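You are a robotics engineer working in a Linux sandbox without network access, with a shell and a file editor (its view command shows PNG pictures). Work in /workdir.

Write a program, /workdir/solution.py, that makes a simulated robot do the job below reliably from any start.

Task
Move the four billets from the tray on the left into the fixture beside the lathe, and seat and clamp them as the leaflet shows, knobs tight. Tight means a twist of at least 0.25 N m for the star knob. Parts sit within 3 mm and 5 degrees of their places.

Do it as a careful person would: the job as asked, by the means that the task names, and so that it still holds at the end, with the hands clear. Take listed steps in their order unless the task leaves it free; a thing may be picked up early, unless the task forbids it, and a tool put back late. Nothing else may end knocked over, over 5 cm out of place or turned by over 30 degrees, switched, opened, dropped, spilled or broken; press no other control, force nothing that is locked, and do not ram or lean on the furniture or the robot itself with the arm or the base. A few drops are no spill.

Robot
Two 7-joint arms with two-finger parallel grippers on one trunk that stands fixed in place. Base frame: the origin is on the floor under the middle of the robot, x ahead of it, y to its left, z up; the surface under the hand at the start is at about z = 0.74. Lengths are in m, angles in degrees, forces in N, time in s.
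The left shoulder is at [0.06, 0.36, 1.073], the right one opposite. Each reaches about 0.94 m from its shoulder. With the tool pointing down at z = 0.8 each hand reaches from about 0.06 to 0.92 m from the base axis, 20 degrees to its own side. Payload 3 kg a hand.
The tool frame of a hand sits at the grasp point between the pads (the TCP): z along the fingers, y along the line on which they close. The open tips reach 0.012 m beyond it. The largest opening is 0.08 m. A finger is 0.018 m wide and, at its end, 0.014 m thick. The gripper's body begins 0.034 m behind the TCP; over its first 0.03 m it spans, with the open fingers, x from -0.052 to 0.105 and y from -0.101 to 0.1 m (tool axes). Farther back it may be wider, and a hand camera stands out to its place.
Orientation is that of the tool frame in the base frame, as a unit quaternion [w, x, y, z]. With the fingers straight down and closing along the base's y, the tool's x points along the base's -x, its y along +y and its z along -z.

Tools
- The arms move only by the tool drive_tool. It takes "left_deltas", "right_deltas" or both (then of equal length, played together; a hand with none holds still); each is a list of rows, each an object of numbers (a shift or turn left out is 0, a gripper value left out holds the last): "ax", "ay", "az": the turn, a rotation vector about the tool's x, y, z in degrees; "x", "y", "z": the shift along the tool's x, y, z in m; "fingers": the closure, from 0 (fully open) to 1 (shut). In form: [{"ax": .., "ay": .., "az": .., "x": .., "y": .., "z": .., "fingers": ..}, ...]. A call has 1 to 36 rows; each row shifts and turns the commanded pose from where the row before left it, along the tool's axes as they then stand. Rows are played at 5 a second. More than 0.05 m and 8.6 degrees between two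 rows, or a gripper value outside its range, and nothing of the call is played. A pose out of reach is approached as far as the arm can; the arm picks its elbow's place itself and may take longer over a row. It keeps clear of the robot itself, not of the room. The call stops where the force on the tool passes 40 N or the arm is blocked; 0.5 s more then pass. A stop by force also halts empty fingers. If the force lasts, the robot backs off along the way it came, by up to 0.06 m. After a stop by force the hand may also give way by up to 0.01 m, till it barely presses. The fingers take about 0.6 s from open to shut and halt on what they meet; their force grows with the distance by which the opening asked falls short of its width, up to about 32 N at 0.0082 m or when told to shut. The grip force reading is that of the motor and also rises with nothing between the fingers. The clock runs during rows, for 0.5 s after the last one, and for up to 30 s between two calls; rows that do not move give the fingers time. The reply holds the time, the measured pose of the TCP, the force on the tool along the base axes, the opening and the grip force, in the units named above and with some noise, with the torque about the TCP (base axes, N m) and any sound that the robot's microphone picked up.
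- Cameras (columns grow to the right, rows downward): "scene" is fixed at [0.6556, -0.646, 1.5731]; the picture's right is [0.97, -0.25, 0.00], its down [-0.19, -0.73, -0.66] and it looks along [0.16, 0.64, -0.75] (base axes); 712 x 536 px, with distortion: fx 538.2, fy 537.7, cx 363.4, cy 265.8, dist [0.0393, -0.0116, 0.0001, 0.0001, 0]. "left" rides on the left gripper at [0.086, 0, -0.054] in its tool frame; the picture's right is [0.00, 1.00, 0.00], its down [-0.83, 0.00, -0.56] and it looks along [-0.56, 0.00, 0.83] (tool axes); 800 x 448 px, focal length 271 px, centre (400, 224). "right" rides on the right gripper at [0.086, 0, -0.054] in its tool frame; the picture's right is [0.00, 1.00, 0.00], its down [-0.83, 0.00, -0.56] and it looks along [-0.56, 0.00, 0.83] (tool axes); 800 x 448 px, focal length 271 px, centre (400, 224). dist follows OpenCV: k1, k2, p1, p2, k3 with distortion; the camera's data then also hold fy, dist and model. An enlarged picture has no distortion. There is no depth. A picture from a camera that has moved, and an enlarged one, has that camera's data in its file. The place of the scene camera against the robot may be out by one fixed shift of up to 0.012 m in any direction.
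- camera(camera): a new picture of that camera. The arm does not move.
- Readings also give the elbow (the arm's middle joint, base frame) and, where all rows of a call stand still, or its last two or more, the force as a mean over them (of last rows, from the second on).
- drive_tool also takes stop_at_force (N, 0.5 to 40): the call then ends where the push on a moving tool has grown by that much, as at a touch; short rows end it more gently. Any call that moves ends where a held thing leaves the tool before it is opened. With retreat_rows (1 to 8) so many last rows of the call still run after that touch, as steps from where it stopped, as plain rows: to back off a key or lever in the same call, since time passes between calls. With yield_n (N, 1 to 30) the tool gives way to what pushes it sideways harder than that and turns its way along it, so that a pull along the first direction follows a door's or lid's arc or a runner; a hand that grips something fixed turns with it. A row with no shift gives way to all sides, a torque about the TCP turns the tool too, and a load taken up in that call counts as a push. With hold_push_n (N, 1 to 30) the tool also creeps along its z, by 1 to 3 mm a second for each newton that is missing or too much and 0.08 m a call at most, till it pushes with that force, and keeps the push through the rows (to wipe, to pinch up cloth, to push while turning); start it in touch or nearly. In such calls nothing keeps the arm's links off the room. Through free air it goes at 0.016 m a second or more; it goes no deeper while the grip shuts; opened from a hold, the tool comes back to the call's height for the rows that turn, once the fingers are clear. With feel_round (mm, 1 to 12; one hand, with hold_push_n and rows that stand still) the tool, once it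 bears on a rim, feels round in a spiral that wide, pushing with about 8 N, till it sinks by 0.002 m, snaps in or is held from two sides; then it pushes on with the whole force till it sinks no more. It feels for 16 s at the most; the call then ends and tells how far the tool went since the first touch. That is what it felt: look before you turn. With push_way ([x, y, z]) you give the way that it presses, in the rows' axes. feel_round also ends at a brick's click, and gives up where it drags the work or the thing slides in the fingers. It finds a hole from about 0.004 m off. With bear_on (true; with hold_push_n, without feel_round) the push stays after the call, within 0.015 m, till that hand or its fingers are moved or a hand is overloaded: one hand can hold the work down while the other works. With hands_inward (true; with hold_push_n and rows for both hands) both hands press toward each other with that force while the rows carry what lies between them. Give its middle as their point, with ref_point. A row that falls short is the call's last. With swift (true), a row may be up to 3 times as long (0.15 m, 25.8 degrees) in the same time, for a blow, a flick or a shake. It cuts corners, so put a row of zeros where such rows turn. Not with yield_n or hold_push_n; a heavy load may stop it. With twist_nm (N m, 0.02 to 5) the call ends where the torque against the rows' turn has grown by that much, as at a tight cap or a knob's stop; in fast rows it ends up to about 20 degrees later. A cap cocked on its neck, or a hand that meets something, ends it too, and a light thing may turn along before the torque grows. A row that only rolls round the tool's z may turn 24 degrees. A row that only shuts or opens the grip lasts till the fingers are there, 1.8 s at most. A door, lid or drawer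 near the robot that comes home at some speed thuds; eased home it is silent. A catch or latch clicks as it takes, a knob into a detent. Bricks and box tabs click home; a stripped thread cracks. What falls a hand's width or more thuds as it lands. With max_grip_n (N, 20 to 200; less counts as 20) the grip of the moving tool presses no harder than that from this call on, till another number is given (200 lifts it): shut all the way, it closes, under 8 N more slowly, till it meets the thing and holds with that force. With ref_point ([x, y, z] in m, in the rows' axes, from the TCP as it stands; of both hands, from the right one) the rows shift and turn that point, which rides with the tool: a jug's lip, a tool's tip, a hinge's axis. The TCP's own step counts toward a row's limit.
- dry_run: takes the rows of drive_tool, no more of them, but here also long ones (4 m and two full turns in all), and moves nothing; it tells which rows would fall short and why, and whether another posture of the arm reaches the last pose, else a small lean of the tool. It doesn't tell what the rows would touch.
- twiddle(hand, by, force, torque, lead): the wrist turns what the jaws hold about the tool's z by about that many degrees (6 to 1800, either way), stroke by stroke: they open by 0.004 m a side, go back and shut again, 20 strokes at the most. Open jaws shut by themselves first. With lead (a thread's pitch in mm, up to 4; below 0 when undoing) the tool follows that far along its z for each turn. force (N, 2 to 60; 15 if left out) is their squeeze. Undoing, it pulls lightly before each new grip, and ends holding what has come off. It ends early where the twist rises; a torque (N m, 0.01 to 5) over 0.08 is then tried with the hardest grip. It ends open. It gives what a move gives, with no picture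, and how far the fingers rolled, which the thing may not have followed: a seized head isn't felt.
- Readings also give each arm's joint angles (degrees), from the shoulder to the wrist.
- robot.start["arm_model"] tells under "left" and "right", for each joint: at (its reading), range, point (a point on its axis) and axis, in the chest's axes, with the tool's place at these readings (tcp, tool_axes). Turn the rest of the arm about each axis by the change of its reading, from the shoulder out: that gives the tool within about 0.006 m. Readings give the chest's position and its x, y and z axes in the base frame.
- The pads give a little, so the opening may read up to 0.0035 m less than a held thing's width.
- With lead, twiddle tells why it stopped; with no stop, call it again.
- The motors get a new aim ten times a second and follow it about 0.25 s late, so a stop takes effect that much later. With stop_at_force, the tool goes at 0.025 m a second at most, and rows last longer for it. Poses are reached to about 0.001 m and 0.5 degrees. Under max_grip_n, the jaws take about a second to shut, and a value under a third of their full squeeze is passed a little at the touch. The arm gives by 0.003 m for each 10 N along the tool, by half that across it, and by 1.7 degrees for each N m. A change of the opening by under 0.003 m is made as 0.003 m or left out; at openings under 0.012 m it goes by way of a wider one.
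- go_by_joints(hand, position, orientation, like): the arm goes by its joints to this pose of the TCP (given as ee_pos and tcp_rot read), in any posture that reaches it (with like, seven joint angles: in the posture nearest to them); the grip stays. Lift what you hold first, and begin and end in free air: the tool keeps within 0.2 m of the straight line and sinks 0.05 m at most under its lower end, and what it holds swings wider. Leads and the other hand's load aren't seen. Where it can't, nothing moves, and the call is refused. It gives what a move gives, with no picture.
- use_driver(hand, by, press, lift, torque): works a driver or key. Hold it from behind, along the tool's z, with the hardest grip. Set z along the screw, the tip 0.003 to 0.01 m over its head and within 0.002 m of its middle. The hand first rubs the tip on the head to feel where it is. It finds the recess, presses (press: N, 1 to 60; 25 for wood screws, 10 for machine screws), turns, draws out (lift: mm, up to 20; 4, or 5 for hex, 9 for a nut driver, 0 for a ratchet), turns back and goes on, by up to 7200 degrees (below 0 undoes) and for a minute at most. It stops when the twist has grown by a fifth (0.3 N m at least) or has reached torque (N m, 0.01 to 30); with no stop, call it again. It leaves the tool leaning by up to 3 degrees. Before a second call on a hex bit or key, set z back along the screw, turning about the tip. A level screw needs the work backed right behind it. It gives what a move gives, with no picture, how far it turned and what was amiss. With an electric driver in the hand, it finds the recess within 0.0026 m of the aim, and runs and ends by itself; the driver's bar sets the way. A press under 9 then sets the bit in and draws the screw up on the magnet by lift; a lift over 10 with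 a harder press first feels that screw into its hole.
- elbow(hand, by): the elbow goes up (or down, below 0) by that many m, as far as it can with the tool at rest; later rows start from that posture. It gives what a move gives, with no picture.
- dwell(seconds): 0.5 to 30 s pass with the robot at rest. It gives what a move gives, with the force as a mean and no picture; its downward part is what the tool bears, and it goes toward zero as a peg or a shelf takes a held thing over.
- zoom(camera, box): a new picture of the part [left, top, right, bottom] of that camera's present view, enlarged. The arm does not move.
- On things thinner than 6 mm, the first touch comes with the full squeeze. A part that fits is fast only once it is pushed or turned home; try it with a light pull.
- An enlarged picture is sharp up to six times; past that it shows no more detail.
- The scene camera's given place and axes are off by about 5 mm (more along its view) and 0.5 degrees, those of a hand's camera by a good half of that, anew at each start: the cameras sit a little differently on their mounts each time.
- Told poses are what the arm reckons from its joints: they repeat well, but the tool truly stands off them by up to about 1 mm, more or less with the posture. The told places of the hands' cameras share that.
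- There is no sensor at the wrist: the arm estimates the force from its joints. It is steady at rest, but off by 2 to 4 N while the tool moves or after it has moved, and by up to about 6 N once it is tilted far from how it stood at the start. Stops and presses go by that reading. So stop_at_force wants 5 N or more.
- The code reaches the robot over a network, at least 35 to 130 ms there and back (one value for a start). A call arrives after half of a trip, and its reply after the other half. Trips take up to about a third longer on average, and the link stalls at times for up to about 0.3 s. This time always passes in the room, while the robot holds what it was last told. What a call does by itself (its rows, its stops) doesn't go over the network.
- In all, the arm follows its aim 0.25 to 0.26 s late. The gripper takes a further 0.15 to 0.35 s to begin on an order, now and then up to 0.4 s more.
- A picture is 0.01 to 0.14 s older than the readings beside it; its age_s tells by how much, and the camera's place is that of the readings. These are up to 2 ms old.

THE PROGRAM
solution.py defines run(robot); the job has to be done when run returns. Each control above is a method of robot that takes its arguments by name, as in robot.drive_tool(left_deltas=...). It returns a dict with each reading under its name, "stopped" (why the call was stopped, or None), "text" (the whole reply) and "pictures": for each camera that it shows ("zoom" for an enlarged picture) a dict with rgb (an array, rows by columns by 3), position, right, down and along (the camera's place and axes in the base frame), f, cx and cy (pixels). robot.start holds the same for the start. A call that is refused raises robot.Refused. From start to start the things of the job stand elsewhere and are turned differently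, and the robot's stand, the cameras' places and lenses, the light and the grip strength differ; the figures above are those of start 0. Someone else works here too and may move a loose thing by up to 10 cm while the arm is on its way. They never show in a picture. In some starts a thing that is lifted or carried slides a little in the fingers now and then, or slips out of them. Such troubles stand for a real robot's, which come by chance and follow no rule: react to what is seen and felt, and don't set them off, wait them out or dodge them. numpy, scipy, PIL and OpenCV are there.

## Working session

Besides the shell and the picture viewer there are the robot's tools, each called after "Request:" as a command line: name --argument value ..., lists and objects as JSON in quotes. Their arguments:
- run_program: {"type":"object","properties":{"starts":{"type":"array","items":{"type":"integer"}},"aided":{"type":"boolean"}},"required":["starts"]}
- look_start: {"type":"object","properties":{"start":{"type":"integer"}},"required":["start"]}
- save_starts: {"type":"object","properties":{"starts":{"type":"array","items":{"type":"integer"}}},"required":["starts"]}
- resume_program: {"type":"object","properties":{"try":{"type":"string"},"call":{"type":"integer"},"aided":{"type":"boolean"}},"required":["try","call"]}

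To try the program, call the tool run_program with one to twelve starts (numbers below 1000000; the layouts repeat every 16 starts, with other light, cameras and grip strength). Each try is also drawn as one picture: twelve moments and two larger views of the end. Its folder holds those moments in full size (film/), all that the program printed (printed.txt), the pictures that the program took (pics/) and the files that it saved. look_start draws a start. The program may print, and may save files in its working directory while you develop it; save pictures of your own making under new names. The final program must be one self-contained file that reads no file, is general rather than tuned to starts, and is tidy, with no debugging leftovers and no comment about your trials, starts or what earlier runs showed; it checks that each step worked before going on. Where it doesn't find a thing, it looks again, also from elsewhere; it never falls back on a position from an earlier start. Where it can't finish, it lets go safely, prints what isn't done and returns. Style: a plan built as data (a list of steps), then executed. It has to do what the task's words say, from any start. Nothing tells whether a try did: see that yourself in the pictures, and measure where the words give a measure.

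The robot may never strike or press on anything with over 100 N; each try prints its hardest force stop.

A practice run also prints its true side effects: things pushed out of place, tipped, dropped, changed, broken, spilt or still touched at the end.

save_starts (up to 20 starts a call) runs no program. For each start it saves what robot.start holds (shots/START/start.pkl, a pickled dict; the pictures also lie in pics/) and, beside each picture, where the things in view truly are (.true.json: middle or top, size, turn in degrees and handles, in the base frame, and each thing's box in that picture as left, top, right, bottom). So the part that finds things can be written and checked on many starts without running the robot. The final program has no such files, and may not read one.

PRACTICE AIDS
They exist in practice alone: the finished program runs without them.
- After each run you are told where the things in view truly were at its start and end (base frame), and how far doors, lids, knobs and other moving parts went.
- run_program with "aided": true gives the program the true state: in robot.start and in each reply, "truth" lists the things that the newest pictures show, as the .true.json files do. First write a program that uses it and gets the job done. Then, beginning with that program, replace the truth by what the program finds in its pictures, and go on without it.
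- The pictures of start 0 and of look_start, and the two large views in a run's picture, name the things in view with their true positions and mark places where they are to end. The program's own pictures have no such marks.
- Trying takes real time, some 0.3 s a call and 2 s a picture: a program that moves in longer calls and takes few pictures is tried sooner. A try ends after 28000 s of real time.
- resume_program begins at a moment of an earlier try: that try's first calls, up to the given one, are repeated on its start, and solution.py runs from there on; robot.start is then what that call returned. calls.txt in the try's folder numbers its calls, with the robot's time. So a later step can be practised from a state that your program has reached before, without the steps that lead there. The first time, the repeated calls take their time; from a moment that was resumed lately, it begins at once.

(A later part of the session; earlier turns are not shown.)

```bash
cd /workdir; cat src/f_bench.py src/g_moves.py
```

```text
# ---------------------------------------------------------------- the bench

CELL, TILE, SIGHT_RANGE = 0.006, 0.06, 0.55
TRIES = 24  # guesses that are fitted in the search for a part
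AMPLE = 0.016  # more room than this is not measured
LOW_CLUTTER = 0.02  # the height of tray rims and the like
BOARD_SLOPE, BOARD_HEIGHT = 2.8, 0.27  # of the standing leaflet


@dataclass(eq=False)
class Thing:
    part: Part
    pose: np.ndarray
    seated: bool = False

    @property
    def skin(self):
        return apply(self.pose, self.part.shape.skin)

    def gap(self, points):
        return gaps(self.part.shape.solids, self.pose, points).min(initial=np.inf)


def spins(part):
    """Turns about its own axis that the jaws don't tell apart, though a picture does."""
    return turns(15)[:4] if part is KNOB else [UPRIGHT]


def right_way_up(pictures, pose, screens):
    """A strap's pose or the overturned one, whichever has its feet where the pictures are brighter than the bar."""
    def shine(pose, picture):
        feet, bar = (apply(pose, np.vstack([at + ring(0.002, 6) for at in FEET * share]) - depth * UP)
                     for share, depth in ((1, 0.017), (0.5, 0.014)))
        facing = max(unit(pose[:3, 3] - picture.eye) @ pose[:3, 2] - 0.2, 0)
        gain = np.log(picture.colours(feet).mean(1) + 0.02) - np.log(picture.colours(bar).mean(1) + 0.02)
        return facing * ((gain - 0.6) * picture.shows(feet, screens) * picture.shows(bar, screens)).sum()

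    return max((pose, pose @ frame((0, 0, -0.014), roll=180)), key=lambda pose: sum(shine(pose, each) for each in pictures))


def unspun(part, pose, like):
    """A measured pose, turned about the part's own axis to be like another, where the jaws don't mind that turn."""
    return pose if part is STRAP else pose @ frame(heading=-bearing((inverse(like) @ pose)[:3, 0]))


def looseness(part, level):
    """How far the fit of a part may stray from where it is thought to be."""
    tip = 0 if level else 8
    return [0.005, 0.005, 0.004, tip, tip, 8 if part.period or tip else 0]


def tipped(part, pose):
    """A part's pose, tipped every way about its middle."""
    middle = frame(part.shape.middle)
    return [pose @ middle @ frame(tilt=tilt, roll=roll) @ spin @ inverse(middle)
            for tilt, roll, _ in grid(*[steps(24, 8)] * 2) if np.hypot(tilt, roll) < 26 for spin in spins(part)]


def measure(pictures, part, pose, screens):
    """The likeness and the pose of a part near a pose; that it is tipped or raised has to show clearly."""
    plain = locate(pictures, part.shape, pose @ spins(part), grid(*[steps(0.008, 0.001)] * 2), screens,
                   looseness(part, level=lean(pose) < 0.5))
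    free = locate(pictures, part.shape, tipped(part, pose), grid(*[steps(0.008, 0.002)] * 2, np.arange(-3, 13, 3) / 1000),
                  screens, looseness(part, level=False))
    return free if free[0] > plain[0] + CLEARLY else plain


def large_patches(mask):
    """The patches of a chart that are larger than any part, filled out to their convex hulls."""
    filled = np.zeros(mask.shape, np.uint8)
    for outline in cv2.findContours(np.uint8(mask), cv2.RETR_EXTERNAL, cv2.CHAIN_APPROX_SIMPLE)[0]:
        if cv2.contourArea(outline) * CELL ** 2 > 0.007:
            cv2.fillConvexPoly(filled, cv2.convexHull(outline), 1)
    return filled


class Bench:
    """What is known of the bench: the fixture, the parts, and where the top is bare."""

    def __init__(self, fixture):
        self.fixture, self.things, self.bumps = fixture, [], []
        self.level = fixture[2, 3] - PLATE[2]
        xs, ys = fixture[0, 3] + steps(0.3, CELL), fixture[1, 3] + steps(0.6, CELL)
        self.cells = grid(xs, ys, [self.level]).reshape(len(xs), len(ys), 3)
        self.tiles = apply(fixture, grid(steps(0.24, TILE), steps(0.54, TILE)))
        self.seen, self.bare, self.pale = np.zeros((3, len(xs), len(ys)), bool)
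        self.top = ~self.seen  # where a part can lie
        self.clutter = self.boards = np.zeros((0, 3))

    def others(self, thing):
        return [other for other in self.things if other is not thing]

    def loose(self, part):
        """The loose parts of a kind; only those that lie on the fixture, if any do."""
        things = [thing for thing in self.things if thing.part is part and not thing.seated]
        return [thing for thing in things if self.over_plate(thing.skin.mean(0))] or things

    def nearest(self, pose):
        return min(self.things, key=lambda thing: distance(thing.pose, pose))

    def screens(self, but=None):
        return [(FIXTURE.solids, self.fixture)] + [(thing.part.shape.solids, thing.pose) for thing in self.others(but)]

    def obstacles(self, but=None):
        return np.vstack([apply(self.fixture, FIXTURE.skin), self.boards, *self.bumps] + [thing.skin for thing in self.others(but)])

    def missing(self, part):
        needed = sum(step.action == "seat" and step.part is part for step in PLAN)
        return needed - sum(thing.part is part for thing in self.things)

    def over_plate(self, point):
        return (np.abs(apply(inverse(self.fixture), point)[:2]) < np.array(PLATE[:2]) / 2).all()

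    def resting(self, part, spot, posture):
        """The pose of a part that lies on the bench, or on the fixture, with its middle over a spot."""
        height = self.level + self.over_plate(spot) * PLATE[2] - apply(posture, part.shape.skin)[:, 2].min()
        return moved(posture, (*(spot - apply(posture, part.shape.middle))[:2], height))

    def coloured(self, pictures, part, pose):
        """Whether the upward faces of a part at a pose have its colour in any of the pictures."""
        faces = apply(pose, part.shape.skin[part.shape.normals @ pose[2, :3] > 0.6])
        seen = [(picture, faces[picture.shows(faces, self.screens())]) for picture in pictures]
        return any(len(points) > 5 and picture.has(part.colour, points).mean() > 0.55 for picture, points in seen)

    def places(self, picture, part, spots, posture, stand):
        """Poses of a part in a posture, each with the shifts at which the picture has something of its colour."""
        shifts, probes = grid(*[steps(TILE / 2, 0.002)] * 2), ring(part.grips[0].width / 2 - 0.003, 8)
        period = part.period if abs(posture[2, 2]) > 0.99 else 360
        for spot in spots[np.linalg.norm(spots - picture.eye, axis=1) < SIGHT_RANGE]:
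            crown = (*spot[:2], stand + apply(self.resting(part, spot, posture), part.shape.skin)[:, 2].max())
            likely = shifts[picture.has(part.colour, crown + shifts[:, None] + probes).mean(1) > 0.3]
            likely = likely[self.on_top(spot + likely) & picture.shows(crown + likely, self.screens()[1:])]
            for heading in range(0, period or 1, 6) if len(likely) else ():
                yield raised(self.resting(part, spot, frame(heading=heading) @ posture), stand), likely

    def seats(self, part):
        """Poses of a part that has fallen into one of its seats or stuck there, each with a few shifts."""
        shifts = grid(*[steps(0.004, 0.002)] * 2, np.arange(0, part.travel + 0.002, 0.002))
        for step, (tilt, roll), spin in itertools.product(PLAN, grid(*[steps(6, 6)] * 2)[:, :2], spins(part)):
            if step.part is part:
                yield step.seat(self.fixture) @ frame(tilt=tilt, roll=roll) @ spin, shifts

    def search(self, pictures, part, places, level):
        """Yields, while a part of this kind is missing, the likeliest ones that each picture shows at its places."""
        guesses, tried = [], []
        for picture, candidates in zip(pictures, places) if self.missing(part) else ():
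            for pose, shifts in candidates:
                each = picture.agreement(part.shape, pose, [], shifts, most=70)
                scores = np.zeros(1) if each is None else each.mean(1)
                guesses += [(scores[best], moved(pose, shifts[best])) for best in np.argsort(-scores)[:9]
                            if scores[best] > max(0.85 * scores.max(), 0.7 * LIKELY)]
        for _, pose in sorted(guesses, key=first, reverse=True):
            rivals = [other for other in tried if distance(other, pose) < 0.035]
            if (len(tried) < TRIES and len(rivals) < TRIES / 4 and not any(np.allclose(pose, other, atol=0.006) for other in rivals)
                    and self.plausible(pictures, part, pose, 0.01, 0.6 * LIKELY)):
                tried.append(pose)
        fits = [locate(pictures, part.shape, [pose], NO_SHIFT, self.screens(), looseness(part, level)) if level
                else measure(pictures, part, pose, self.screens()) for pose in tried]
        for _, pose in sorted(fits, key=first, reverse=True):
            if self.missing(part) and self.plausible(pictures, part, pose, 0.004, LIKELY):
                yield Thing(part, pose)

    def plausible(self, pictures, part, pose, give, least):
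        return (self.vacant(part, pose, give) and self.coloured(pictures, part, pose)
                and (likeness(pictures, part.shape, pose, self.screens()) or 0) > least)

    def vacant(self, part, pose, give):
        """Whether a part could be at a pose without reaching further than this into the bench or another thing."""
        skin, middle = apply(pose, part.shape.skin), apply(pose, [part.shape.middle])
        sockets = apply(self.fixture, [(*at[:2], 0) for at in (*POCKETS.values(), *STUDS.values())])
        if abs(pose[2, 2]) > 0.85 and cdist(middle[:, :2], sockets[:, :2]).min() < 0.012:
            return all(thing.part is not part or distance(thing.pose, pose) > 0.02 for thing in self.things)
        return (self.on_top(middle).all() and skin[:, 2].min() > self.level - give
                and all(gaps(solids, at, np.vstack([skin, middle])).min() > -give for solids, at in self.screens()))

    def take_stock(self, pictures):
        """Adds the parts that stand as they were laid out."""
        for part in PARTS:
            places = [self.places(picture, part, self.tiles, UPRIGHT, part.stands[0]) for picture in pictures]
            for thing in self.search(pictures, part, places, level=True):
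                self.things.append(thing)

    def forget(self, pictures, near):
        """Drops the loose parts near these spots, and those that the pictures don't bear out."""
        for thing in [thing for thing in self.things if not thing.seated]:
            score = likeness(pictures, thing.part.shape, thing.pose, self.screens(thing))
            if score is not None and (score < 0.8 * LIKELY or any(np.hypot(*(thing.pose[:3, 3] - spot)[:2]) < 0.03 for spot in near)):
                self.things.remove(thing)

    def strays(self, pictures, spot):
        """Yields missing parts that the pictures show round a spot, in any posture."""
        spots = self.tiles[abs(self.tiles - spot).max(1) < 0.25]
        for part in PARTS:
            ways = [(UPRIGHT, stand) for stand in part.stands] + [(posture, 0.002) for posture in part.falls]
            places = [itertools.chain(self.seats(part), *[self.places(picture, part, spots, *way) for way in ways])
                      for picture in pictures]
            yield from self.search(pictures, part, places, level=False)

    def chart(self, pictures):
        """Marks where the pictures show bare wood, low clutter and standing boards."""
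        cells = self.cells.reshape(-1, 3)
        seen, bare, pale = np.zeros((3, len(cells)), bool)
        for picture in pictures:
            shown, tone = picture.shows(cells, self.screens()), picture.colours(cells) / WOOD + 1e-3
            seen |= shown
            bare |= shown & (tone.max(1) < 1.22 * tone.min(1)) & (tone.min(1) > 0.4) & (tone.max(1) < 1.6)
            pale |= shown & picture.has(PALE, cells)
        for known, news in ((self.seen, seen), (self.bare, bare), (self.pale, pale)):
            known.flat[seen] = news[seen]
        taken = cv2.morphologyEx(np.uint8(self.seen & ~self.bare), cv2.MORPH_OPEN, np.ones((2, 2)), anchor=(0, 0))
        rims = (cv2.dilate(taken, None) > 0) & (cv2.dilate(np.uint8(self.bare), None, iterations=2) > 0)
        self.clutter = self.cells[self.seen & ~self.bare & rims] + LOW_CLUTTER * UP
        board = cv2.morphologyEx(np.uint8(self.pale), cv2.MORPH_OPEN, np.ones((3, 3)))
        board = large_patches(cv2.morphologyEx(board, cv2.MORPH_CLOSE, np.ones((11, 11))))
        inset = CELL * cv2.distanceTransform(board, cv2.DIST_L2, 5)
        self.boards = (self.cells + np.minimum(BOARD_SLOPE * inset, BOARD_HEIGHT)[..., None] * UP)[inset > 0.015]
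        self.top = cv2.erode(large_patches(self.bare), None, iterations=4, borderValue=0) > cv2.dilate(board, None, iterations=2)

    def on_top(self, points):
        return map_coordinates(np.uint8(self.top), (points - self.cells[0, 0]).T[:2] / CELL, order=0) > 0

    def free_spots(self, arms, but):
        """A few bare spots with room round them that both arms reach."""
        cells = self.cells.reshape(-1, 3)
        room = CELL * cv2.distanceTransform(np.uint8(self.bare), cv2.DIST_L2, 5).ravel()
        for solids, pose in self.screens(but):
            room = np.minimum(room, gaps(solids, raised(pose, -0.01), cells))
        farthest = np.max([np.linalg.norm((cells - arm.shoulder)[:, :2], axis=1) for arm in arms], 0)
        merit = np.where(room > 0.04, 1 + np.minimum(room, 0.065) - 0.5 * np.maximum(farthest - 0.72, 0), 0)
        spots = []
        while len(spots) < 4 and merit.max() > 0:
            spots.append(cells[merit.argmax()])
            merit[np.linalg.norm(cells - spots[-1], axis=1) < 0.08] = 0
        return spots

    def gap(self, shape, pose, points):
        """The room between a shape at a pose and the nearest of these points or the bench."""
        skin = apply(pose, shape.skin)
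        low, high = skin.min(0), skin.max(0)
        for axis in (2, 1, 0):
            points = points.compress((points[:, axis] > low[axis] - AMPLE) & (points[:, axis] < high[axis] + AMPLE), 0)
        return gaps(shape.solids, pose, points).min(initial=low[2] - self.level)

    def arm_gap(self, arm, hand, pose, points):
        wrist = arm.wrist(pose)
        nearest = cdist([wrist], points).min(initial=wrist[2] - self.level)
        return min(self.gap(hand, pose, points), nearest - WRIST_RADIUS)

    def route(self, arm, goal):
        """Corners of a way up, across and down to a goal that stays in reach and clear of everything."""
        load = arm.load
        hand, points = Hand(arm.read("grip_width")), np.vstack([self.obstacles(load and load.thing), self.clutter])
        low, high = sorted((arm.pose[2, 3], goal[2, 3]))
        for height in [*np.arange(high, high + 0.25, 0.015), *np.arange(high - 0.015, low - 0.015, -0.015)]:
            start, end = (raised(pose, max(height - pose[2, 3], 0)) for pose in (arm.pose, goal))
            slack = max(min(arm.slack(start), arm.slack(end), 0.01) - 0.001, min(arm.slack(arm.pose) - 0.005, 0))
            for by in (0, 0.07, 0.14, 0.21):
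                corners = [start, arm.drawn_in(start, by), arm.drawn_in(end, by), end]
                path = [start] + [pose for a, b in zip(corners, corners[1:]) for pose in arm.line(a, b, 0.015)]
                if (arm.slack(np.array(path)).min() > slack
                        and all(self.arm_gap(arm, hand, pose, points) > 0.015 for pose in path)
                        and all(self.gap(load.thing.part.shape, pose @ load.held, points) > 0.015 for pose in path if load)):
                    return corners + [goal]
        raise Trouble(f"the {arm.name} arm has no free way")


# ---------------------------------------------------------------- choosing how to move a part

SPARE_TO_TAKE, SPARE_TO_LET_GO = 0.014, 0.008  # opening of the jaws beyond a part's width
SET_DOWN_GAP = 0.002
GOOD_ENOUGH = 0.12, 0.015, 0.004  # the merit that ends the search for a way with no stopover, with one and with two
DETOUR = 0.35  # what a stopover leaves of the merit
EASY_REACH = 0.85  # level distance from a shoulder
HOOK = frame(tilt=-15) @ frame((-0.053, 0, 0.014))  # a strap's pose from the mouth of the bore that its foot is in


@dataclass
class Goal:
    arm: Arm
    target: np.ndarray  # the part's pose where it is let go,
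    rest: np.ndarray  # and where it comes to rest
    final: bool  # whether that is its seat
    pull: np.ndarray  # the way by which it is drawn on from there instead, as a hook


@dataclass
class Move(Goal):
    merit: float
    thing: Thing
    width: float  # between the jaws
    held: np.ndarray  # the part's pose in the hand,
    start: np.ndarray  # and where it is taken


def merit_of(move):
    return move.merit if move else 0.0


def swept(points, way):
    """Where points are to something that moves along a way."""
    return np.vstack([points - way * share for share in np.linspace(0, 1, int(np.linalg.norm(way) / 0.012) + 1)])


def stances(part, pose, holds):
    """The hand's poses on a part: for each hold, one for each of the part's turns."""
    if 3 < lean(pose) < 177 and not part.period or 45 < lean(pose) < 135 and part is KNOB:
        pose = pose @ frame(heading=bearing(pose[2, :3]))
    return pose @ part.turns @ holds[:, None]


def stand_off(hand, thing, by):
    """Where the open hand waits before it goes to a pose on a thing: above it, or behind it if the thing is tall."""
    tall = thing.skin[:, 2].max() > hand[2, 3] + 0.045
    return moved(hand, by * (hand[:3, 2] if tall else UP))


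def ample(gap):
    """From 0 to 1: how easily a hand gets by with this much room."""
    return np.clip((gap - 0.0005) / 0.008, 0, 1)


def promise(bench, arm, hand, poses):
    """The merit that hand poses would have on a bare bench."""
    return arm.comfort(poses) * ample((poses[..., 2, :3] @ hand.skin.T).min(-1) + poses[..., 2, 3] - bench.level)


def best_stance(bench, arm, hand, poses, points, to_beat=0.0):
    """The merit and the pose of the best of these hand poses for reach and for room."""
    bounds, best = promise(bench, arm, hand, poses), (0.0, None)
    for index in np.argsort(-bounds):
        if bounds[index] <= max(best[0], to_beat):
            break
        pose = poses[index]
        merit = min(bounds[index], arm.comfort(pose) * ample(bench.arm_gap(arm, hand, pose, points)))
        if merit > best[0]:
            best = max(best, (merit * np.clip(bench.gap(hand, pose, bench.clutter) / 0.004, 0.1, 1), pose), key=first)
    return best


def best_move(bench, thing, goals, to_beat=0.0):
    """The best move of a thing to any of these goals; None if none has enough merit."""
    part, best = thing.part, None
    without = bench.obstacles(thing)
    everything = np.vstack([without, thing.skin])
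    for goal in goals:
        arm, beside = goal.arm, swept(without, goal.pull)
        for grip in part.grips[:1] if goal.final else part.grips:
            picks, puts = stances(part, thing.pose, grip.holds), stances(part, goal.target, grip.holds)
            taking, leaving = Hand(grip.width + SPARE_TO_TAKE), Hand(grip.width + SPARE_TO_LET_GO)
            bounds = promise(bench, arm, taking, picks).max(1) * promise(bench, arm, leaving, puts).max(1)
            for index in np.argsort(-bounds):
                if bounds[index] <= to_beat:
                    break
                take, pick = best_stance(bench, arm, taking, picks[index], everything, to_beat)
                leave, put = best_stance(bench, arm, leaving, puts[index], beside, to_beat / take) if take > to_beat else (0, None)
                if take * leave > to_beat:
                    held, to_beat = inverse(grip.holds[index]), take * leave
                    best = Move(arm, put @ held, goal.rest, goal.final, goal.pull, to_beat, thing, grip.width, held, pick @ held)
    return best


def stopovers(bench, arms, thing, postures):
    """Yields, for each place on the bench from which a thing may be taken anew, the goals of the arms."""
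    points = np.vstack([bench.obstacles(thing), bench.clutter])
    for spot, (held, free) in itertools.product(bench.free_spots(arms, thing), postures):
        target, rest = raised(bench.resting(thing.part, spot, held), SET_DOWN_GAP), bench.resting(thing.part, spot, free)
        if Thing(thing.part, rest).gap(points) > 0.005:
            yield [Goal(arm, target, rest, False, np.zeros(3)) for arm in arms]


def hooks(bench, arms, thing):
    """Yields goals from which a strap, with a foot in the bore of a bush, can draw that bush into reach."""
    mouth = np.r_[thing.pose[:2, 3], thing.skin[:, 2].max()]
    clutter = bench.clutter[np.linalg.norm(bench.clutter - mouth, axis=1) > 0.04]
    arm = min(arms, key=lambda arm: np.linalg.norm(mouth - arm.shoulder))
    excess = np.linalg.norm((mouth - arm.shoulder)[:2]) - EASY_REACH
    for swing in steps(45, 15) if thing.part.shape.bore and abs(thing.pose[2, 2]) > 0.95 and excess > 0.02 else ():
        outward = frame(mouth, bearing(mouth - arm.shoulder) + swing)
        pull = -outward[:3, 0] * excess / np.cos(np.radians(swing))
        points = swept(np.vstack([bench.obstacles(thing), clutter]), pull)
        if min(thing.gap(points), Thing(STRAP, outward @ HOOK).gap(points)) > 0.003:
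            yield Goal(arm, outward @ HOOK, outward @ HOOK, False, pull)


def next_move(bench, arms, things, goals, stops=2, to_beat=0.0):
    """The move that brings one of these things to a goal, or else the first move of a way there; None if there is none."""
    best = max((best_move(bench, thing, goals, to_beat) for thing in things), key=merit_of, default=None)
    for later_stops, thing in itertools.product(range(stops), things):
        if best and (best.merit > GOOD_ENOUGH[later_stops] or later_stops and lean(best.start) < 30):
            break
        for stopover in stopovers(bench, arms, thing, thing.part.stopovers[later_stops]):
            bar = max(merit_of(best), to_beat) / DETOUR
            if move := best_move(bench, thing, stopover, bar / DETOUR ** later_stops):
                laid_out, thing.pose = thing.pose, move.rest
                move.merit *= DETOUR * merit_of(next_move(bench, arms, [thing], goals, later_stops, bar / move.merit))
                thing.pose = laid_out
                best = max(best, move, key=merit_of)
                if best is move and move.merit > GOOD_ENOUGH[later_stops + 1]:
                    break
    return best


def move_aside(bench, arms, things):
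    """A move to a stopover for the first of these things that has one; None if none has."""
    moves = (best_move(bench, thing, itertools.chain(*stopovers(bench, arms, thing, postures)))
             for thing in things for postures in thing.part.stopovers)
    return next(filter(None, moves), None)
```

```bash
cd /workdir; cat src/h_job.py; cat build.sh; cat tmp/devwrap.py; cat tmp/smoke.py; cat tmp/mkdrop.sh; cat tmp/drop.py
```

```text
# ---------------------------------------------------------------- doing the job

TABLE_HEIGHT = 0.74
FIXTURE_VIEWS = [(0.24, 65, -5), (0.28, 0, 15), (0.26, 0, -20), (0.24, -60, -10), (0.24, -115, 0)]  # away, swing, tilt
SURVEY_VIEWS = [(0.36, 0, -15), (0.30, -50, -15), (0.32, 45, -10), (0.26, -10, 5), (0.30, -100, -20)]
CLOSE_VIEW = (0.225, 0, -10)  # it keeps the hand above the tallest part
ATTEMPTS = 12
ABOVE_STUDS = 0.095  # over the plate; from there no stud hides a held part from the camera
HOLD_SPREAD = [0.0025, 0.0018, 0.002, 0.5, 3, 3]


class Job:
    def __init__(self, robot):
        self.robot = robot
        self.arms = [Arm(robot, "right"), Arm(robot, "left")]
        self.bench = None
        self.views = itertools.cycle(SURVEY_VIEWS)
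        self.focus = None  # where the part in work was last known to be
        self.done = 0  # steps of the plan

    # ---- getting about

    def go(self, arm, goal):
        for other in self.arms:
            if other is not arm and distance(other.pose, other.rest) > 0.01:
                self.go_alone(other, other.rest)
        self.go_alone(arm, goal)

    def go_alone(self, arm, goal):
        up, *across, down = self.bench.route(arm, goal) if self.bench else [arm.pose, goal, goal]
        arm.travel((up, 0.08), *[(corner, 0.16 if arm.load else 0.22) for corner in across], (down, 0.08))

    def view(self, arm, target, view):
        self.go(arm, arm.viewpoint(target, *view))
        return arm.look()

    def nearest_arm(self, spot):
        return min(self.arms, key=lambda arm: np.linalg.norm(arm.shoulder - spot))

    # ---- finding things

    def find_fixture(self):
        height = TABLE_HEIGHT + PLATE[2]
        at_start = (arm.picture(self.robot.start["pictures"][arm.name]) for arm in self.arms)
        elsewhere = (self.view(arm, np.array([0.75, aside * arm.side, height]), view)
                     for view in SURVEY_VIEWS[:3] for arm in self.arms for aside in (0.1, 0.35))
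        for picture in itertools.chain(at_start, elsewhere):
            fixture = find_fixture(picture, height)
            if fixture is not None:
                return fixture
        raise Trouble("the fixture is nowhere to be seen")

    def calibrate(self, arm, rough):
        """Finds the fixture exactly, together with the place and the colour cast of the arm's camera."""
        for extra in (0.0, 0.04):
            pictures = [self.view(arm, rough[:3, 3], (away + extra, swing, tilt)) for away, swing, tilt in FIXTURE_VIEWS]
            fixture = reconcile(pictures, rough)
            if all((likeness([picture], FIXTURE, fixture, []) or 0) > LIKELY for picture in pictures):
                around = apply(fixture, ring(0.17, 72) - PLATE[2] * UP)
                wood = np.vstack([picture.colours(around)[picture.shows(around, [(FIXTURE.solids, fixture)])]
                                  for picture in pictures])
                arm.fixture, arm.mount, arm.balance = fixture, pictures[0].mount, arm.balance * WOOD / np.median(wood, 0)
                for picture in pictures:
                    picture.balance = arm.balance
                return pictures
        raise Trouble(f"the {arm.name} camera's pictures of the fixture do not agree")

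    def side_of(self, arm):
        return self.bench.fixture[:3, 3] + (0, 0.27 * arm.side, -0.01)

    def prepare(self):
        rough = self.find_fixture()
        close, wide = [], []
        for arm in self.arms:
            arm.set_fingers(OPENING)
            close += self.calibrate(arm, rough)
            self.bench = Bench(arm.fixture)
            wide += [self.view(arm, self.side_of(arm), view) for view in SURVEY_VIEWS[:2]]
        self.bench.take_stock(wide)
        self.bench.chart(close + wide)
        self.look_round([])

    def look_round(self, spots):
        """Takes stock anew at these spots, and then elsewhere for as long as any part is missing."""
        bench = self.bench
        elsewhere = [self.side_of(arm) for arm in self.arms] + [bench.fixture[:3, 3]]
        for count, spot in enumerate(spots + elsewhere):
            if count >= len(spots) and not any(bench.missing(part) for part in PARTS):
                return
            pictures = [self.view(self.nearest_arm(spot), spot, next(self.views)) for _ in range(2)]
            bench.forget(pictures, near=spots[count:])
            for thing in bench.strays(pictures, spot):
                bench.things.append(thing)
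                self.sees(self.close_in(thing.pose), thing, pictures)
            bench.chart(pictures)

    def close_in(self, pose):
        arm = self.nearest_arm(pose[:3, 3])
        self.go(arm, arm.viewpoint(pose[:3, 3], *CLOSE_VIEW))
        return arm

    def sees(self, arm, thing, earlier=()):
        """Measures a thing that should lie near where it is thought to be; forgets it if it does not.
        One that only earlier pictures from afar vouch for has to show plainly."""
        picture, screens, part = arm.look(), self.bench.screens(thing), thing.part
        _, thing.pose = measure([picture, *earlier], part, thing.pose, screens)
        if earlier and part is STRAP:
            thing.pose = right_way_up([picture, *earlier], thing.pose, screens)
        self.bench.things.remove(thing)
        score = likeness([picture], part.shape, thing.pose, screens) or 0.0
        if self.bench.plausible([picture], part, thing.pose, 0.004, LIKELY) if earlier else score > 0.9 * LIKELY:
            self.bench.things.append(thing)
        return thing in self.bench.things

    def check_on(self, arm, thing):
        if not self.sees(arm, thing):
            raise Trouble(f"the {thing.part.name} is not where it should be")

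    def check_hold(self, arm):
        """Measures how the part sits in the jaws; gives the shift by which the same picture corrects the fixture."""
        move, hand, picture = arm.load, arm.measured(), arm.look()
        part, screens = move.thing.part, self.bench.screens(move.thing)
        poses = [hand @ frame(tilt=tilt) @ move.held @ spin for tilt in steps(30, 3) for spin in spins(part)]
        slides = np.arange(-0.004, 0.012, 0.0005)[:, None] * -hand[2, :3]
        score, pose = locate([picture], part.shape, poses, slides, screens, HOLD_SPREAD, hand[:3, :3])
        if score < 0.8 * LIKELY:
            raise Trouble(f"the {part.name} does not sit in the jaws as it should")
        move.held = inverse(hand) @ unspun(part, pose, hand @ move.held)
        fixture = fit([picture], FIXTURE, arm.fixture, screens[1:] + [(part.shape.solids, pose)], [0.002] * 3 + [0] * 3)
        return (fixture - arm.fixture)[:3, 3]

    def is_at(self, arm, thing, step):
        self.check_on(arm, thing)
        seat = step.seat(arm.fixture)
        askew = wrapped(angles(thing.pose)[0] - angles(seat)[0], 180) if thing.part is STRAP else 0
        return distance(thing.pose, seat) < 0.0028 and lean(thing.pose) < 4 and abs(askew) < 4

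    # ---- moving parts

    def reach_for(self, arm, grasp, thing):
        """Brings the open hand to a part, and remembers the place of anything that it meets instead."""
        arm.settle(stand_off(grasp, thing, 0.025))
        if arm.feel(grasp, 10) > 0.003:
            tips = grid([0], (arm.read("grip_width") / 2 + 0.007) * np.array([-1, 1]), [-0.012])
            self.bench.bumps.append(apply(arm.measured(), tips))
            raise Trouble(f"the hand met something on its way to the {thing.part.name}")
        arm.travel((grasp, 0.03))

    def take(self, move):
        """Tells whether the thing was still there to be taken as planned."""
        arm, thing, part = move.arm, move.thing, move.thing.part
        thing.pose, self.focus = move.start, move.start[:3, 3]
        arm.set_fingers(move.width + SPARE_TO_TAKE)
        self.go(arm, stand_off(move.start @ inverse(move.held), thing, 0.05))
        self.check_on(arm, thing)
        found = unspun(part, thing.pose, move.start)
        if distance(found, move.start) > 0.004 or np.linalg.norm(turn_of(inverse(found) @ move.start)) > 6:
            return False
        self.reach_for(arm, found @ inverse(move.held), thing)
        if abs(arm.set_fingers(0) - move.width) > 0.004:
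            raise Trouble(f"the jaws did not close on the {part.name}")
        arm.load = move
        self.bench.bumps.clear()
        return True

    def lower(self, move):
        """Brings the held part over its target, lines it up and lowers it."""
        arm, part = move.arm, move.thing.part
        travel = part.travel - part.drop if move.final else 0.004
        for _ in range(3):
            put = move.target @ inverse(move.held)
            self.go(arm, raised(put, max(travel + 0.008, arm.fixture[2, 3] + ABOVE_STUDS - put[2, 3])))
            self.focus = move.target[:3, 3]
            shift = self.check_hold(arm)
            put = moved(move.target, shift * move.final) @ inverse(move.held)
            hand = Hand(move.width + SPARE_TO_LET_GO)
            if not arm.comfort(put) or self.bench.arm_gap(arm, hand, put, self.bench.obstacles(move.thing)) < -0.002:
                raise Trouble(f"the {part.name} has slid too far in the jaws")
            arm.travel((raised(put, travel + 0.003), 0.08))
            arm.settle(arm.pose)
            there = arm.ease_down(put)
            if abs(arm.read("grip_width") - move.width) > 0.004:
                raise Trouble(f"the {part.name} has slipped out")
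            if there:
                return
            arm.travel((raised(arm.pose, put[2, 3] + travel + 0.008 - arm.pose[2, 3]), 0.03))
        raise Trouble(f"the {part.name} does not go in")

    def let_go(self, arm, pose):
        thing = arm.load.thing
        arm.set_fingers(arm.load.width + SPARE_TO_LET_GO)
        thing.pose, arm.load = pose, None
        arm.travel((stand_off(arm.pose, thing, 0.05), 0.06))

    def shift(self, move):
        """Makes a move; tells whether its thing was there to be taken."""
        if not self.take(move):
            return False
        self.lower(move)
        if move.pull.any():
            self.draw_in(move)
        else:
            self.let_go(move.arm, move.rest)
        return True

    def seat(self, step):
        """Makes one move toward seating a part; tells whether it is seated."""
        part, seat = step.part, step.seat(self.bench.fixture)
        loose = self.bench.loose(part)
        if not loose:
            raise Trouble(f"no {part.name} is to be seen")
        thing = min(loose, key=lambda thing: distance(thing.pose, seat))
        if distance(thing.pose, seat) < 0.004:
            thing.seated = self.is_at(self.close_in(seat), thing, step)
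            if thing.seated:
                return True
        goals = [Goal(arm, raised(step.seat(arm.fixture), part.drop), step.seat(arm.fixture), True, np.zeros(3)) for arm in self.arms]
        move = next_move(self.bench, self.arms, loose, goals)
        if not move:
            self.make_way(thing)
        elif self.shift(move) and move.final:
            move.thing.seated = self.is_at(move.arm, move.thing, step)
            return move.thing.seated
        return False

    def tighten(self, step):
        """Runs a knob down its stud, stroke by stroke, and pulls it up; tells whether it ends tight on its strap."""
        thing = self.bench.nearest(step.seat(self.bench.fixture))
        arm, grip = self.nearest_arm(thing.pose[:3, 3]), KNOB.grips[0]
        self.focus = middle = step.seat(arm.fixture)[:3, 3] - grip.depth * UP
        begin, third, end = (frame(middle - share * STROKE_LEAD * UP, bearing(middle - arm.shoulder) + (0.5 - share) * STROKE,
                                   STROKE_TILT) for share in (0, 0.4, 1))
        arm.set_fingers(grip.width + SPARE_TO_TAKE)
        self.go(arm, raised(begin, 0.04))
        self.reach_for(arm, begin, thing)
        idle, resisted, twist = [], False, 0.0
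        while twist < SURE_TWIST and len(idle) < STROKES:
            arm.settle(begin)
            idle.append(arm.read("moment")[2])
            if abs(arm.set_fingers(0) - grip.width) > 0.004:
                raise Trouble("the jaws did not close on the star knob")
            twist = arm.pull_up(third, np.mean(idle)) if resisted else 0.0
            resisted = not resisted and arm.follow(arm.line(begin, end, 0.01), twist_nm=SURE_TWIST)
            arm.set_fingers(grip.width + SPARE_TO_TAKE)
        arm.travel((raised(arm.pose, 0.05), 0.06))
        thing.pose = step.seat(arm.fixture)
        return self.is_at(arm, thing, step) and twist >= SURE_TWIST

    # ---- when things go wrong

    def make_way(self, thing):
        """Does something about a part that no hand can bring to its place."""
        bench = self.bench
        goals = list(hooks(bench, self.arms, thing))
        if move := goals and next_move(bench, self.arms, bench.loose(STRAP), goals, stops=1):
            self.shift(move)
            return
        clamped = any(other.seated for other in bench.things if other.part is KNOB)
        known, bench.things = bench.things, [other for other in bench.things if other.seated and clamped]
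        blocked, bench.things = move_aside(bench, self.arms, [thing]), known
        if not (blocked and self.dig_out(thing, clamped)):
            bench.bumps.clear()
            bench.things.remove(thing)
            raise Trouble(f"no hand can bring a {thing.part.name} to its place")

    def draw_in(self, move):
        """Pulls the bush that the held strap is hooked into, puts the strap down and looks where the bush is now."""
        arm, thing = move.arm, self.bench.nearest(move.target @ inverse(HOOK))
        arm.feel(moved(arm.pose, move.pull), 15)
        thing.pose = moved(thing.pose, move.pull)
        self.focus = thing.pose[:3, 3]
        arm.travel((raised(arm.pose, 0.03), 0.04))
        self.set_down(arm)
        self.look_round([thing.pose[:3, 3]])

    def dig_out(self, thing, clamped):
        """Sets a part aside, and before it what is in the way: its loose neighbours, then what was seated last."""
        for _ in range(ATTEMPTS):
            others = sorted((other for other in self.bench.others(thing) if not other.seated and thing.gap(other.skin) < 0.06),
                            key=lambda other: thing.gap(other.skin))
            if self.done and not clamped:
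                others.append(self.bench.nearest(PLAN[self.done - 1].seat(self.bench.fixture)))
            move = move_aside(self.bench, self.arms, [thing, *others])
            if not move:
                break
            self.done, move.thing.seated = self.done - move.thing.seated, False
            if self.shift(move) and move.thing is thing:
                return True
        return False

    def free_hands(self):
        """Sets down what a hand still holds, and lifts the hands clear."""
        for arm in self.arms:
            if arm.load and abs(arm.set_fingers(0) - arm.load.width) < 0.004:
                self.set_down(arm)
            elif arm.load:
                self.bench.things.remove(arm.load.thing)
                self.focus, arm.load = arm.pose[:3, 3], None
            if distance(arm.pose, arm.rest) > 0.01:
                arm.set_fingers(arm.read("grip_width") + SPARE_TO_LET_GO)
                self.go_alone(arm, arm.rest)

    def set_down(self, arm):
        """Puts the held part on a free spot, upright if it can be, or else back where it came from."""
        move = arm.load
        thing, hold = move.thing, inverse(move.held)
        hand, points = Hand(move.width + SPARE_TO_LET_GO), self.bench.obstacles(thing)
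        best, put, rest = 0.0, move.start @ hold, move.start
        for postures, worth in zip(thing.part.stopovers, (1.0, 0.01)):
            for goal, _ in stopovers(self.bench, self.arms, thing, postures):
                merit, pose = best_stance(self.bench, arm, hand, stances(thing.part, goal.target, hold[None])[0], points)
                if merit * worth > best:
                    best, put, rest = merit * worth, pose, goal.rest
        self.focus = put[:3, 3]
        self.go(arm, raised(put, 0.015))
        arm.feel(raised(put, -0.003), 7)
        self.let_go(arm, rest)

    def carry_out(self):
        """Works through the plan; after any trouble it frees the hands and looks round before it tries again."""
        attempts, troubled = [0] * len(PLAN), False
        while self.done < len(PLAN):
            step = PLAN[self.done]
            attempts[self.done] += 1
            if attempts[self.done] > ATTEMPTS:
                raise Trouble(f"could not {step}")
            try:
                if troubled:
                    self.free_hands()
                    self.look_round([self.focus * [1, 1, 0] + self.bench.fixture[2, 3] * UP])
                    troubled = False
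                if getattr(self, step.action)(step):
                    self.done += 1
                    print(f"done: {step}")
            except Trouble as trouble:
                print(f"{step}: {trouble}")
                troubled = True


def run(robot):
    job = Job(robot)
    try:
        job.prepare()
        job.carry_out()
    except (Trouble, robot.Refused) as trouble:
        print(f"Stopping: {trouble}")
        print("Not done: " + "; ".join(map(str, PLAN[job.done:])))
    for _ in range(3):
        try:
            job.free_hands()
            return
        except (Trouble, robot.Refused) as trouble:
            print(f"The hands are not clear yet: {trouble}")
#!/bin/bash
# build.sh [dev]  -> solution.py
cd /workdir
cat src/?_*.py > solution.py
if [ "$1" = dev ]; then cat tmp/devwrap.py >> solution.py; fi
python -c "import ast;ast.parse(open('solution.py').read())"; wc -l solution.py


# ======================================================== DEV ONLY
import pickle as _pk, time as _tm, traceback as _tb
np.set_printoptions(suppress=True, linewidth=200, precision=1)
_T = open('trace.txt', 'w'); _S = open('looks.pkl', 'wb'); _G = dict(job=None, truth=[], t=0, calls=0, n=0, t0=_tm.time())
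def _log(*a): print(f"[{_G['calls']} {_G['t']:.0f}s {_tm.time()-_G['t0']:.0f}r]", *a, file=_T, flush=True)
def _p(pose): return f"{pose[:3,3]*1000} {angles(pose)}"
class _R:
    def __init__(s, r): s.r = r; s.start = r.start; s.Refused = r.Refused
    def __getattr__(s, k):
        def f(**kw):
            _G['calls'] += 1
            out = getattr(s.r, k)(**kw)
            _G['t'] = out.get('time', _G['t']); _G['truth'] = out.get('truth', _G['truth'])
            if out.get('stopped'): _log('   stop', k, out['stopped'][:150])
            if 'sound' in out or 'heard' in out.get('text', '') or 'thud' in out.get('text', ''): _log('   SOUND', out.get('sound') or out['text'][-200:])
            return out
        return f
def _truth(part, pose):
    c = apply(pose, (part.shape.skin.min(0) + part.shape.skin.max(0)) / 2)
    ts = [t for t in _G['truth'] if t['name'] == part.name]
    if not ts: return ''
    t = min(ts, key=lambda t: np.linalg.norm(t['centre'] - c))
    return f"err {(c - t['centre'])*1000} ttilt {t['tilt']}"
def _wrap(cls, name, after=None, before=None):
    old = getattr(cls, name)
    def new(self, *a, **k):
        if before: before(self, *a, **k)
        r = old(self, *a, **k)
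        if after: after(r, self, *a, **k)
        return r
    setattr(cls, name, new)
def _keep(r, arm, shot):
    b = _G['job'].bench; _G['n'] += 1
    meta = {k: v for k, v in shot.items() if k != 'rgb'}
    _pk.dump(dict(n=_G['n'], call=_G['calls'], hand=arm.name, meta=meta, png=cv2.imencode('.png', shot['rgb'])[1], mount=arm.mount, balance=arm.balance,
                  pose=arm.measured(), width=arm.read('grip_width'), fixture=arm.fixture, truth=_G['truth'],
                  load=arm.load and (arm.load.thing.part.name, arm.load.held),
                  things=b and [(t.part.name, t.pose, t.seated) for t in b.things]), _S); _S.flush()
_wrap(Arm, 'picture', _keep)
_wrap(Job, '__init__', lambda r, j, robot: _G.update(job=j))
_wrap(Job, 'calibrate', lambda r, j, arm, rough: _log('cal', arm.name, _p(arm.fixture), 'mount', arm.mount[:3, 3] * 1000, [round(likeness([p], FIXTURE, arm.fixture, []), 2) for p in r]))
def _stock(r, b, pictures, thorough=False):
    _log('stock', thorough, 'missing', [(p.name, b.missing(p)) for p in PARTS if b.missing(p)])
    for t in b.things:
        if not t.seated and (not thorough or id(t) not in _G.setdefault('known', {})): _G.setdefault('known', {})[id(t)] = t; _log('     ', t.part.name, _p(t.pose), f'lean {lean(t.pose):.0f}', _truth(t.part, t.pose))
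_wrap(Bench, 'take_stock', _stock)
def _chart(r, b, pictures): _pk.dump((b.cells, b.seen, b.bare, b.pale, b.clutter, b.boards, b.top), open('chart.pkl', 'wb'))
_wrap(Bench, 'chart', _chart)
_wrap(Bench, 'forget', lambda r, b, pictures, near: _log('stock True', 'missing', [(p.name, b.missing(p)) for p in PARTS if b.missing(p)]))
def _move(j, m):
    pick, put = m.start @ inverse(m.held), m.target @ inverse(m.held)
    _log('MOVE', m.arm.name, m.thing.part.name, 'final' if m.final else 'relay', round(m.merit, 2), f'w{m.width*1000:.0f} lean {lean(m.start):.0f}>{lean(m.target):.0f}', 'pick', _p(pick), f'sl {m.arm.slack(pick)*1000:.0f}', 'put', _p(put), f'sl {m.arm.slack(put)*1000:.0f}')
_wrap(Job, 'take', lambda r, j, m: _log('  took', r, m.arm.read('grip_width'), m.arm.read('grasp_force')), _move)
_measure = measure
def measure(*a, **k):
    r = _measure(*a, **k); _G['score'] = r[0]; return r
_locate = locate
def locate(*a, **k):
    r = _locate(*a, **k); _G['score'] = r[0]; return r
_wrap(Job, 'sees', lambda r, j, arm, t, e=(): _log('  seen' if e else '  on', r, t.part.name, f"{_G['score']:.2f}", _p(t.pose), f'lean {lean(t.pose):.0f}', _truth(t.part, t.pose)),
      lambda j, arm, t, e=(): e and _log('  stray', f"{likeness(e, t.part.shape, t.pose, j.bench.screens(t)):.2f}", _p(t.pose)))
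_wrap(Job, 'check_hold', lambda r, j, arm: _log('  hold', f"{_G['score']:.2f}", 'loc', r * 1000, 'shift', (arm.load.held - _G['held'])[:3, 3] * 1000, 'turn', Rotation.from_matrix((arm.load.held @ inverse(_G['held']))[:3, :3]).as_rotvec(degrees=True), _truth(arm.load.thing.part, arm.measured() @ arm.load.held)),
      lambda j, arm: _G.update(held=arm.load.held))
_wrap(Arm, 'feel', lambda r, arm, goal, force: _log('  feel', force, 'left', (arm.measured()[:3, 3] - goal[:3, 3]) * 1000, 'F', np.array(arm.read('contact_force'))))
_wrap(Arm, 'pull_up', lambda r, arm, g, idle: _log('  pull_up', round(r, 2), 'idle', round(idle, 2), 'left', round(angles(arm.pose)[0] - angles(g)[0]), 'F', np.array(arm.read('contact_force')), arm.read('grasp_force')))
_wrap(Arm, 'start_afresh', None, lambda arm: hasattr(arm, 'pose') and _log('   afresh', (arm.measured() - arm.pose)[:3, 3] * 1000, turn_of(inverse(arm.pose) @ arm.measured())))
_wrap(Job, 'is_at', lambda r, j, arm, t, step: _log('  is_at', r, _p(inverse(step.seat(arm.fixture)) @ t.pose)))
def _ease0(arm, goal): _G['c0'] = _G['calls']; _G['n0'] = len(arm.line(arm.pose, goal, 0.0025))
_wrap(Arm, 'ease_down', lambda r, arm, goal: _log('  ease', r, 'probes', _G['calls'] - _G['c0'] - _G['n0'], 'left', (arm.measured()[:3, 3] - goal[:3, 3]) * 1000, 'cmd', (arm.pose[:3, 3] - goal[:3, 3]) * 1000), _ease0)
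_print = print
def print(*a, **k):
    if k: return _print(*a, **k)
    _log('##', *a, f"(score {_G.get('score', 0):.2f})")
    if not str(a[0]).startswith('done'): _print(*a)
_run = run
def run(robot):
    _pk.dump(dict(arm_model=robot.start['arm_model']), open('model.pkl', 'wb'))
    try: _run(_R(robot))
    except SystemExit: pass
    except Exception: _log(_tb.format_exc()); _print(_tb.format_exc()[-900:])
    _print(f"calls {_G['calls']} pics {_G['n']} sim {_G['t']:.0f}s real {_tm.time() - _G['t0']:.0f}s cpu {_tm.process_time():.0f}s mem {__import__('resource').getrusage(0).ru_maxrss // 1024}")
# runs solution.py against a stub robot until the first picture is asked for
import pickle,os,numpy as np
os.makedirs('/tmp/smoke',exist_ok=True); os.chdir('/tmp/smoke')
class Done(BaseException): pass
class Stub:
    class Refused(Exception): pass
    def __init__(s): s.start=pickle.load(open('/workdir/shots/3/start.pkl','rb')); s.n=0
    def drive_tool(s,**k):
        s.n+=1
        if s.n>1: raise Done
        return dict(s.start,stopped=None)
g={'__name__':'sol'}; exec(open('/workdir/solution.py').read(),g)
try: g['run'](Stub())
except Done: print('smoke ok')
#!/bin/bash
cd /workdir; ./build.sh dev; echo "DROP_P=dict(bush=$1,billet=$2,clamp=$3,knob=$4); DROP_MAX=${5:-6}" >> solution.py; cat tmp/drop.py >> solution.py

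# ---- DEV: injected drops
_D = dict(rng=np.random.default_rng(int(1e4 * abs(sum(_ for _ in [0.0])))), due=False, n=0, p=DROP_P)
def _arm_drop(j, m):
    if _D['n'] == 0 and not _D.get('seeded'):
        _D['rng'] = np.random.default_rng(int(j.bench.fixture[0, 3] * 1e7) % 100000); _D['seeded'] = True
    _D['due'] = lean(m.start) < 5 and _D['n'] < DROP_MAX and id(m.thing) not in _D and _D['rng'].random() < _D['p'][m.thing.part.name.split()[-1]]
_wrap(Job, 'lower', None, _arm_drop)
_follow = Arm.follow
def _dropping(arm, poses, **o):
    if not (_D['due'] and arm.load and len(poses) > 8): return _follow(arm, poses, **o)
    _D['due'] = False; _D['n'] += 1
    k = int(_D['rng'].integers(1, min(len(poses) - 3, 30)))
    rows = [arm.row_to(p) for p in poses[:k + 3]]; rows[k]['fingers'] = float(1 - (arm.load.width + 0.012) / 0.08) if arm.load.width < 0.06 else 0.0
    arm.drive(rows); arm.start_afresh()
    _log('DROP', arm.load.thing.part.name, _p(poses[k + 1] @ arm.load.held))
    return 'dropped it on purpose'
Arm.follow = _dropping
PLAN[:] = [s for s in PLAN if s.action == 'seat']
```

```bash
cd /workdir; ./build.sh dev && python tmp/smoke.py; cp -r src tmp/src_041pre
```

```text
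1566 solution.py
smoke ok
```

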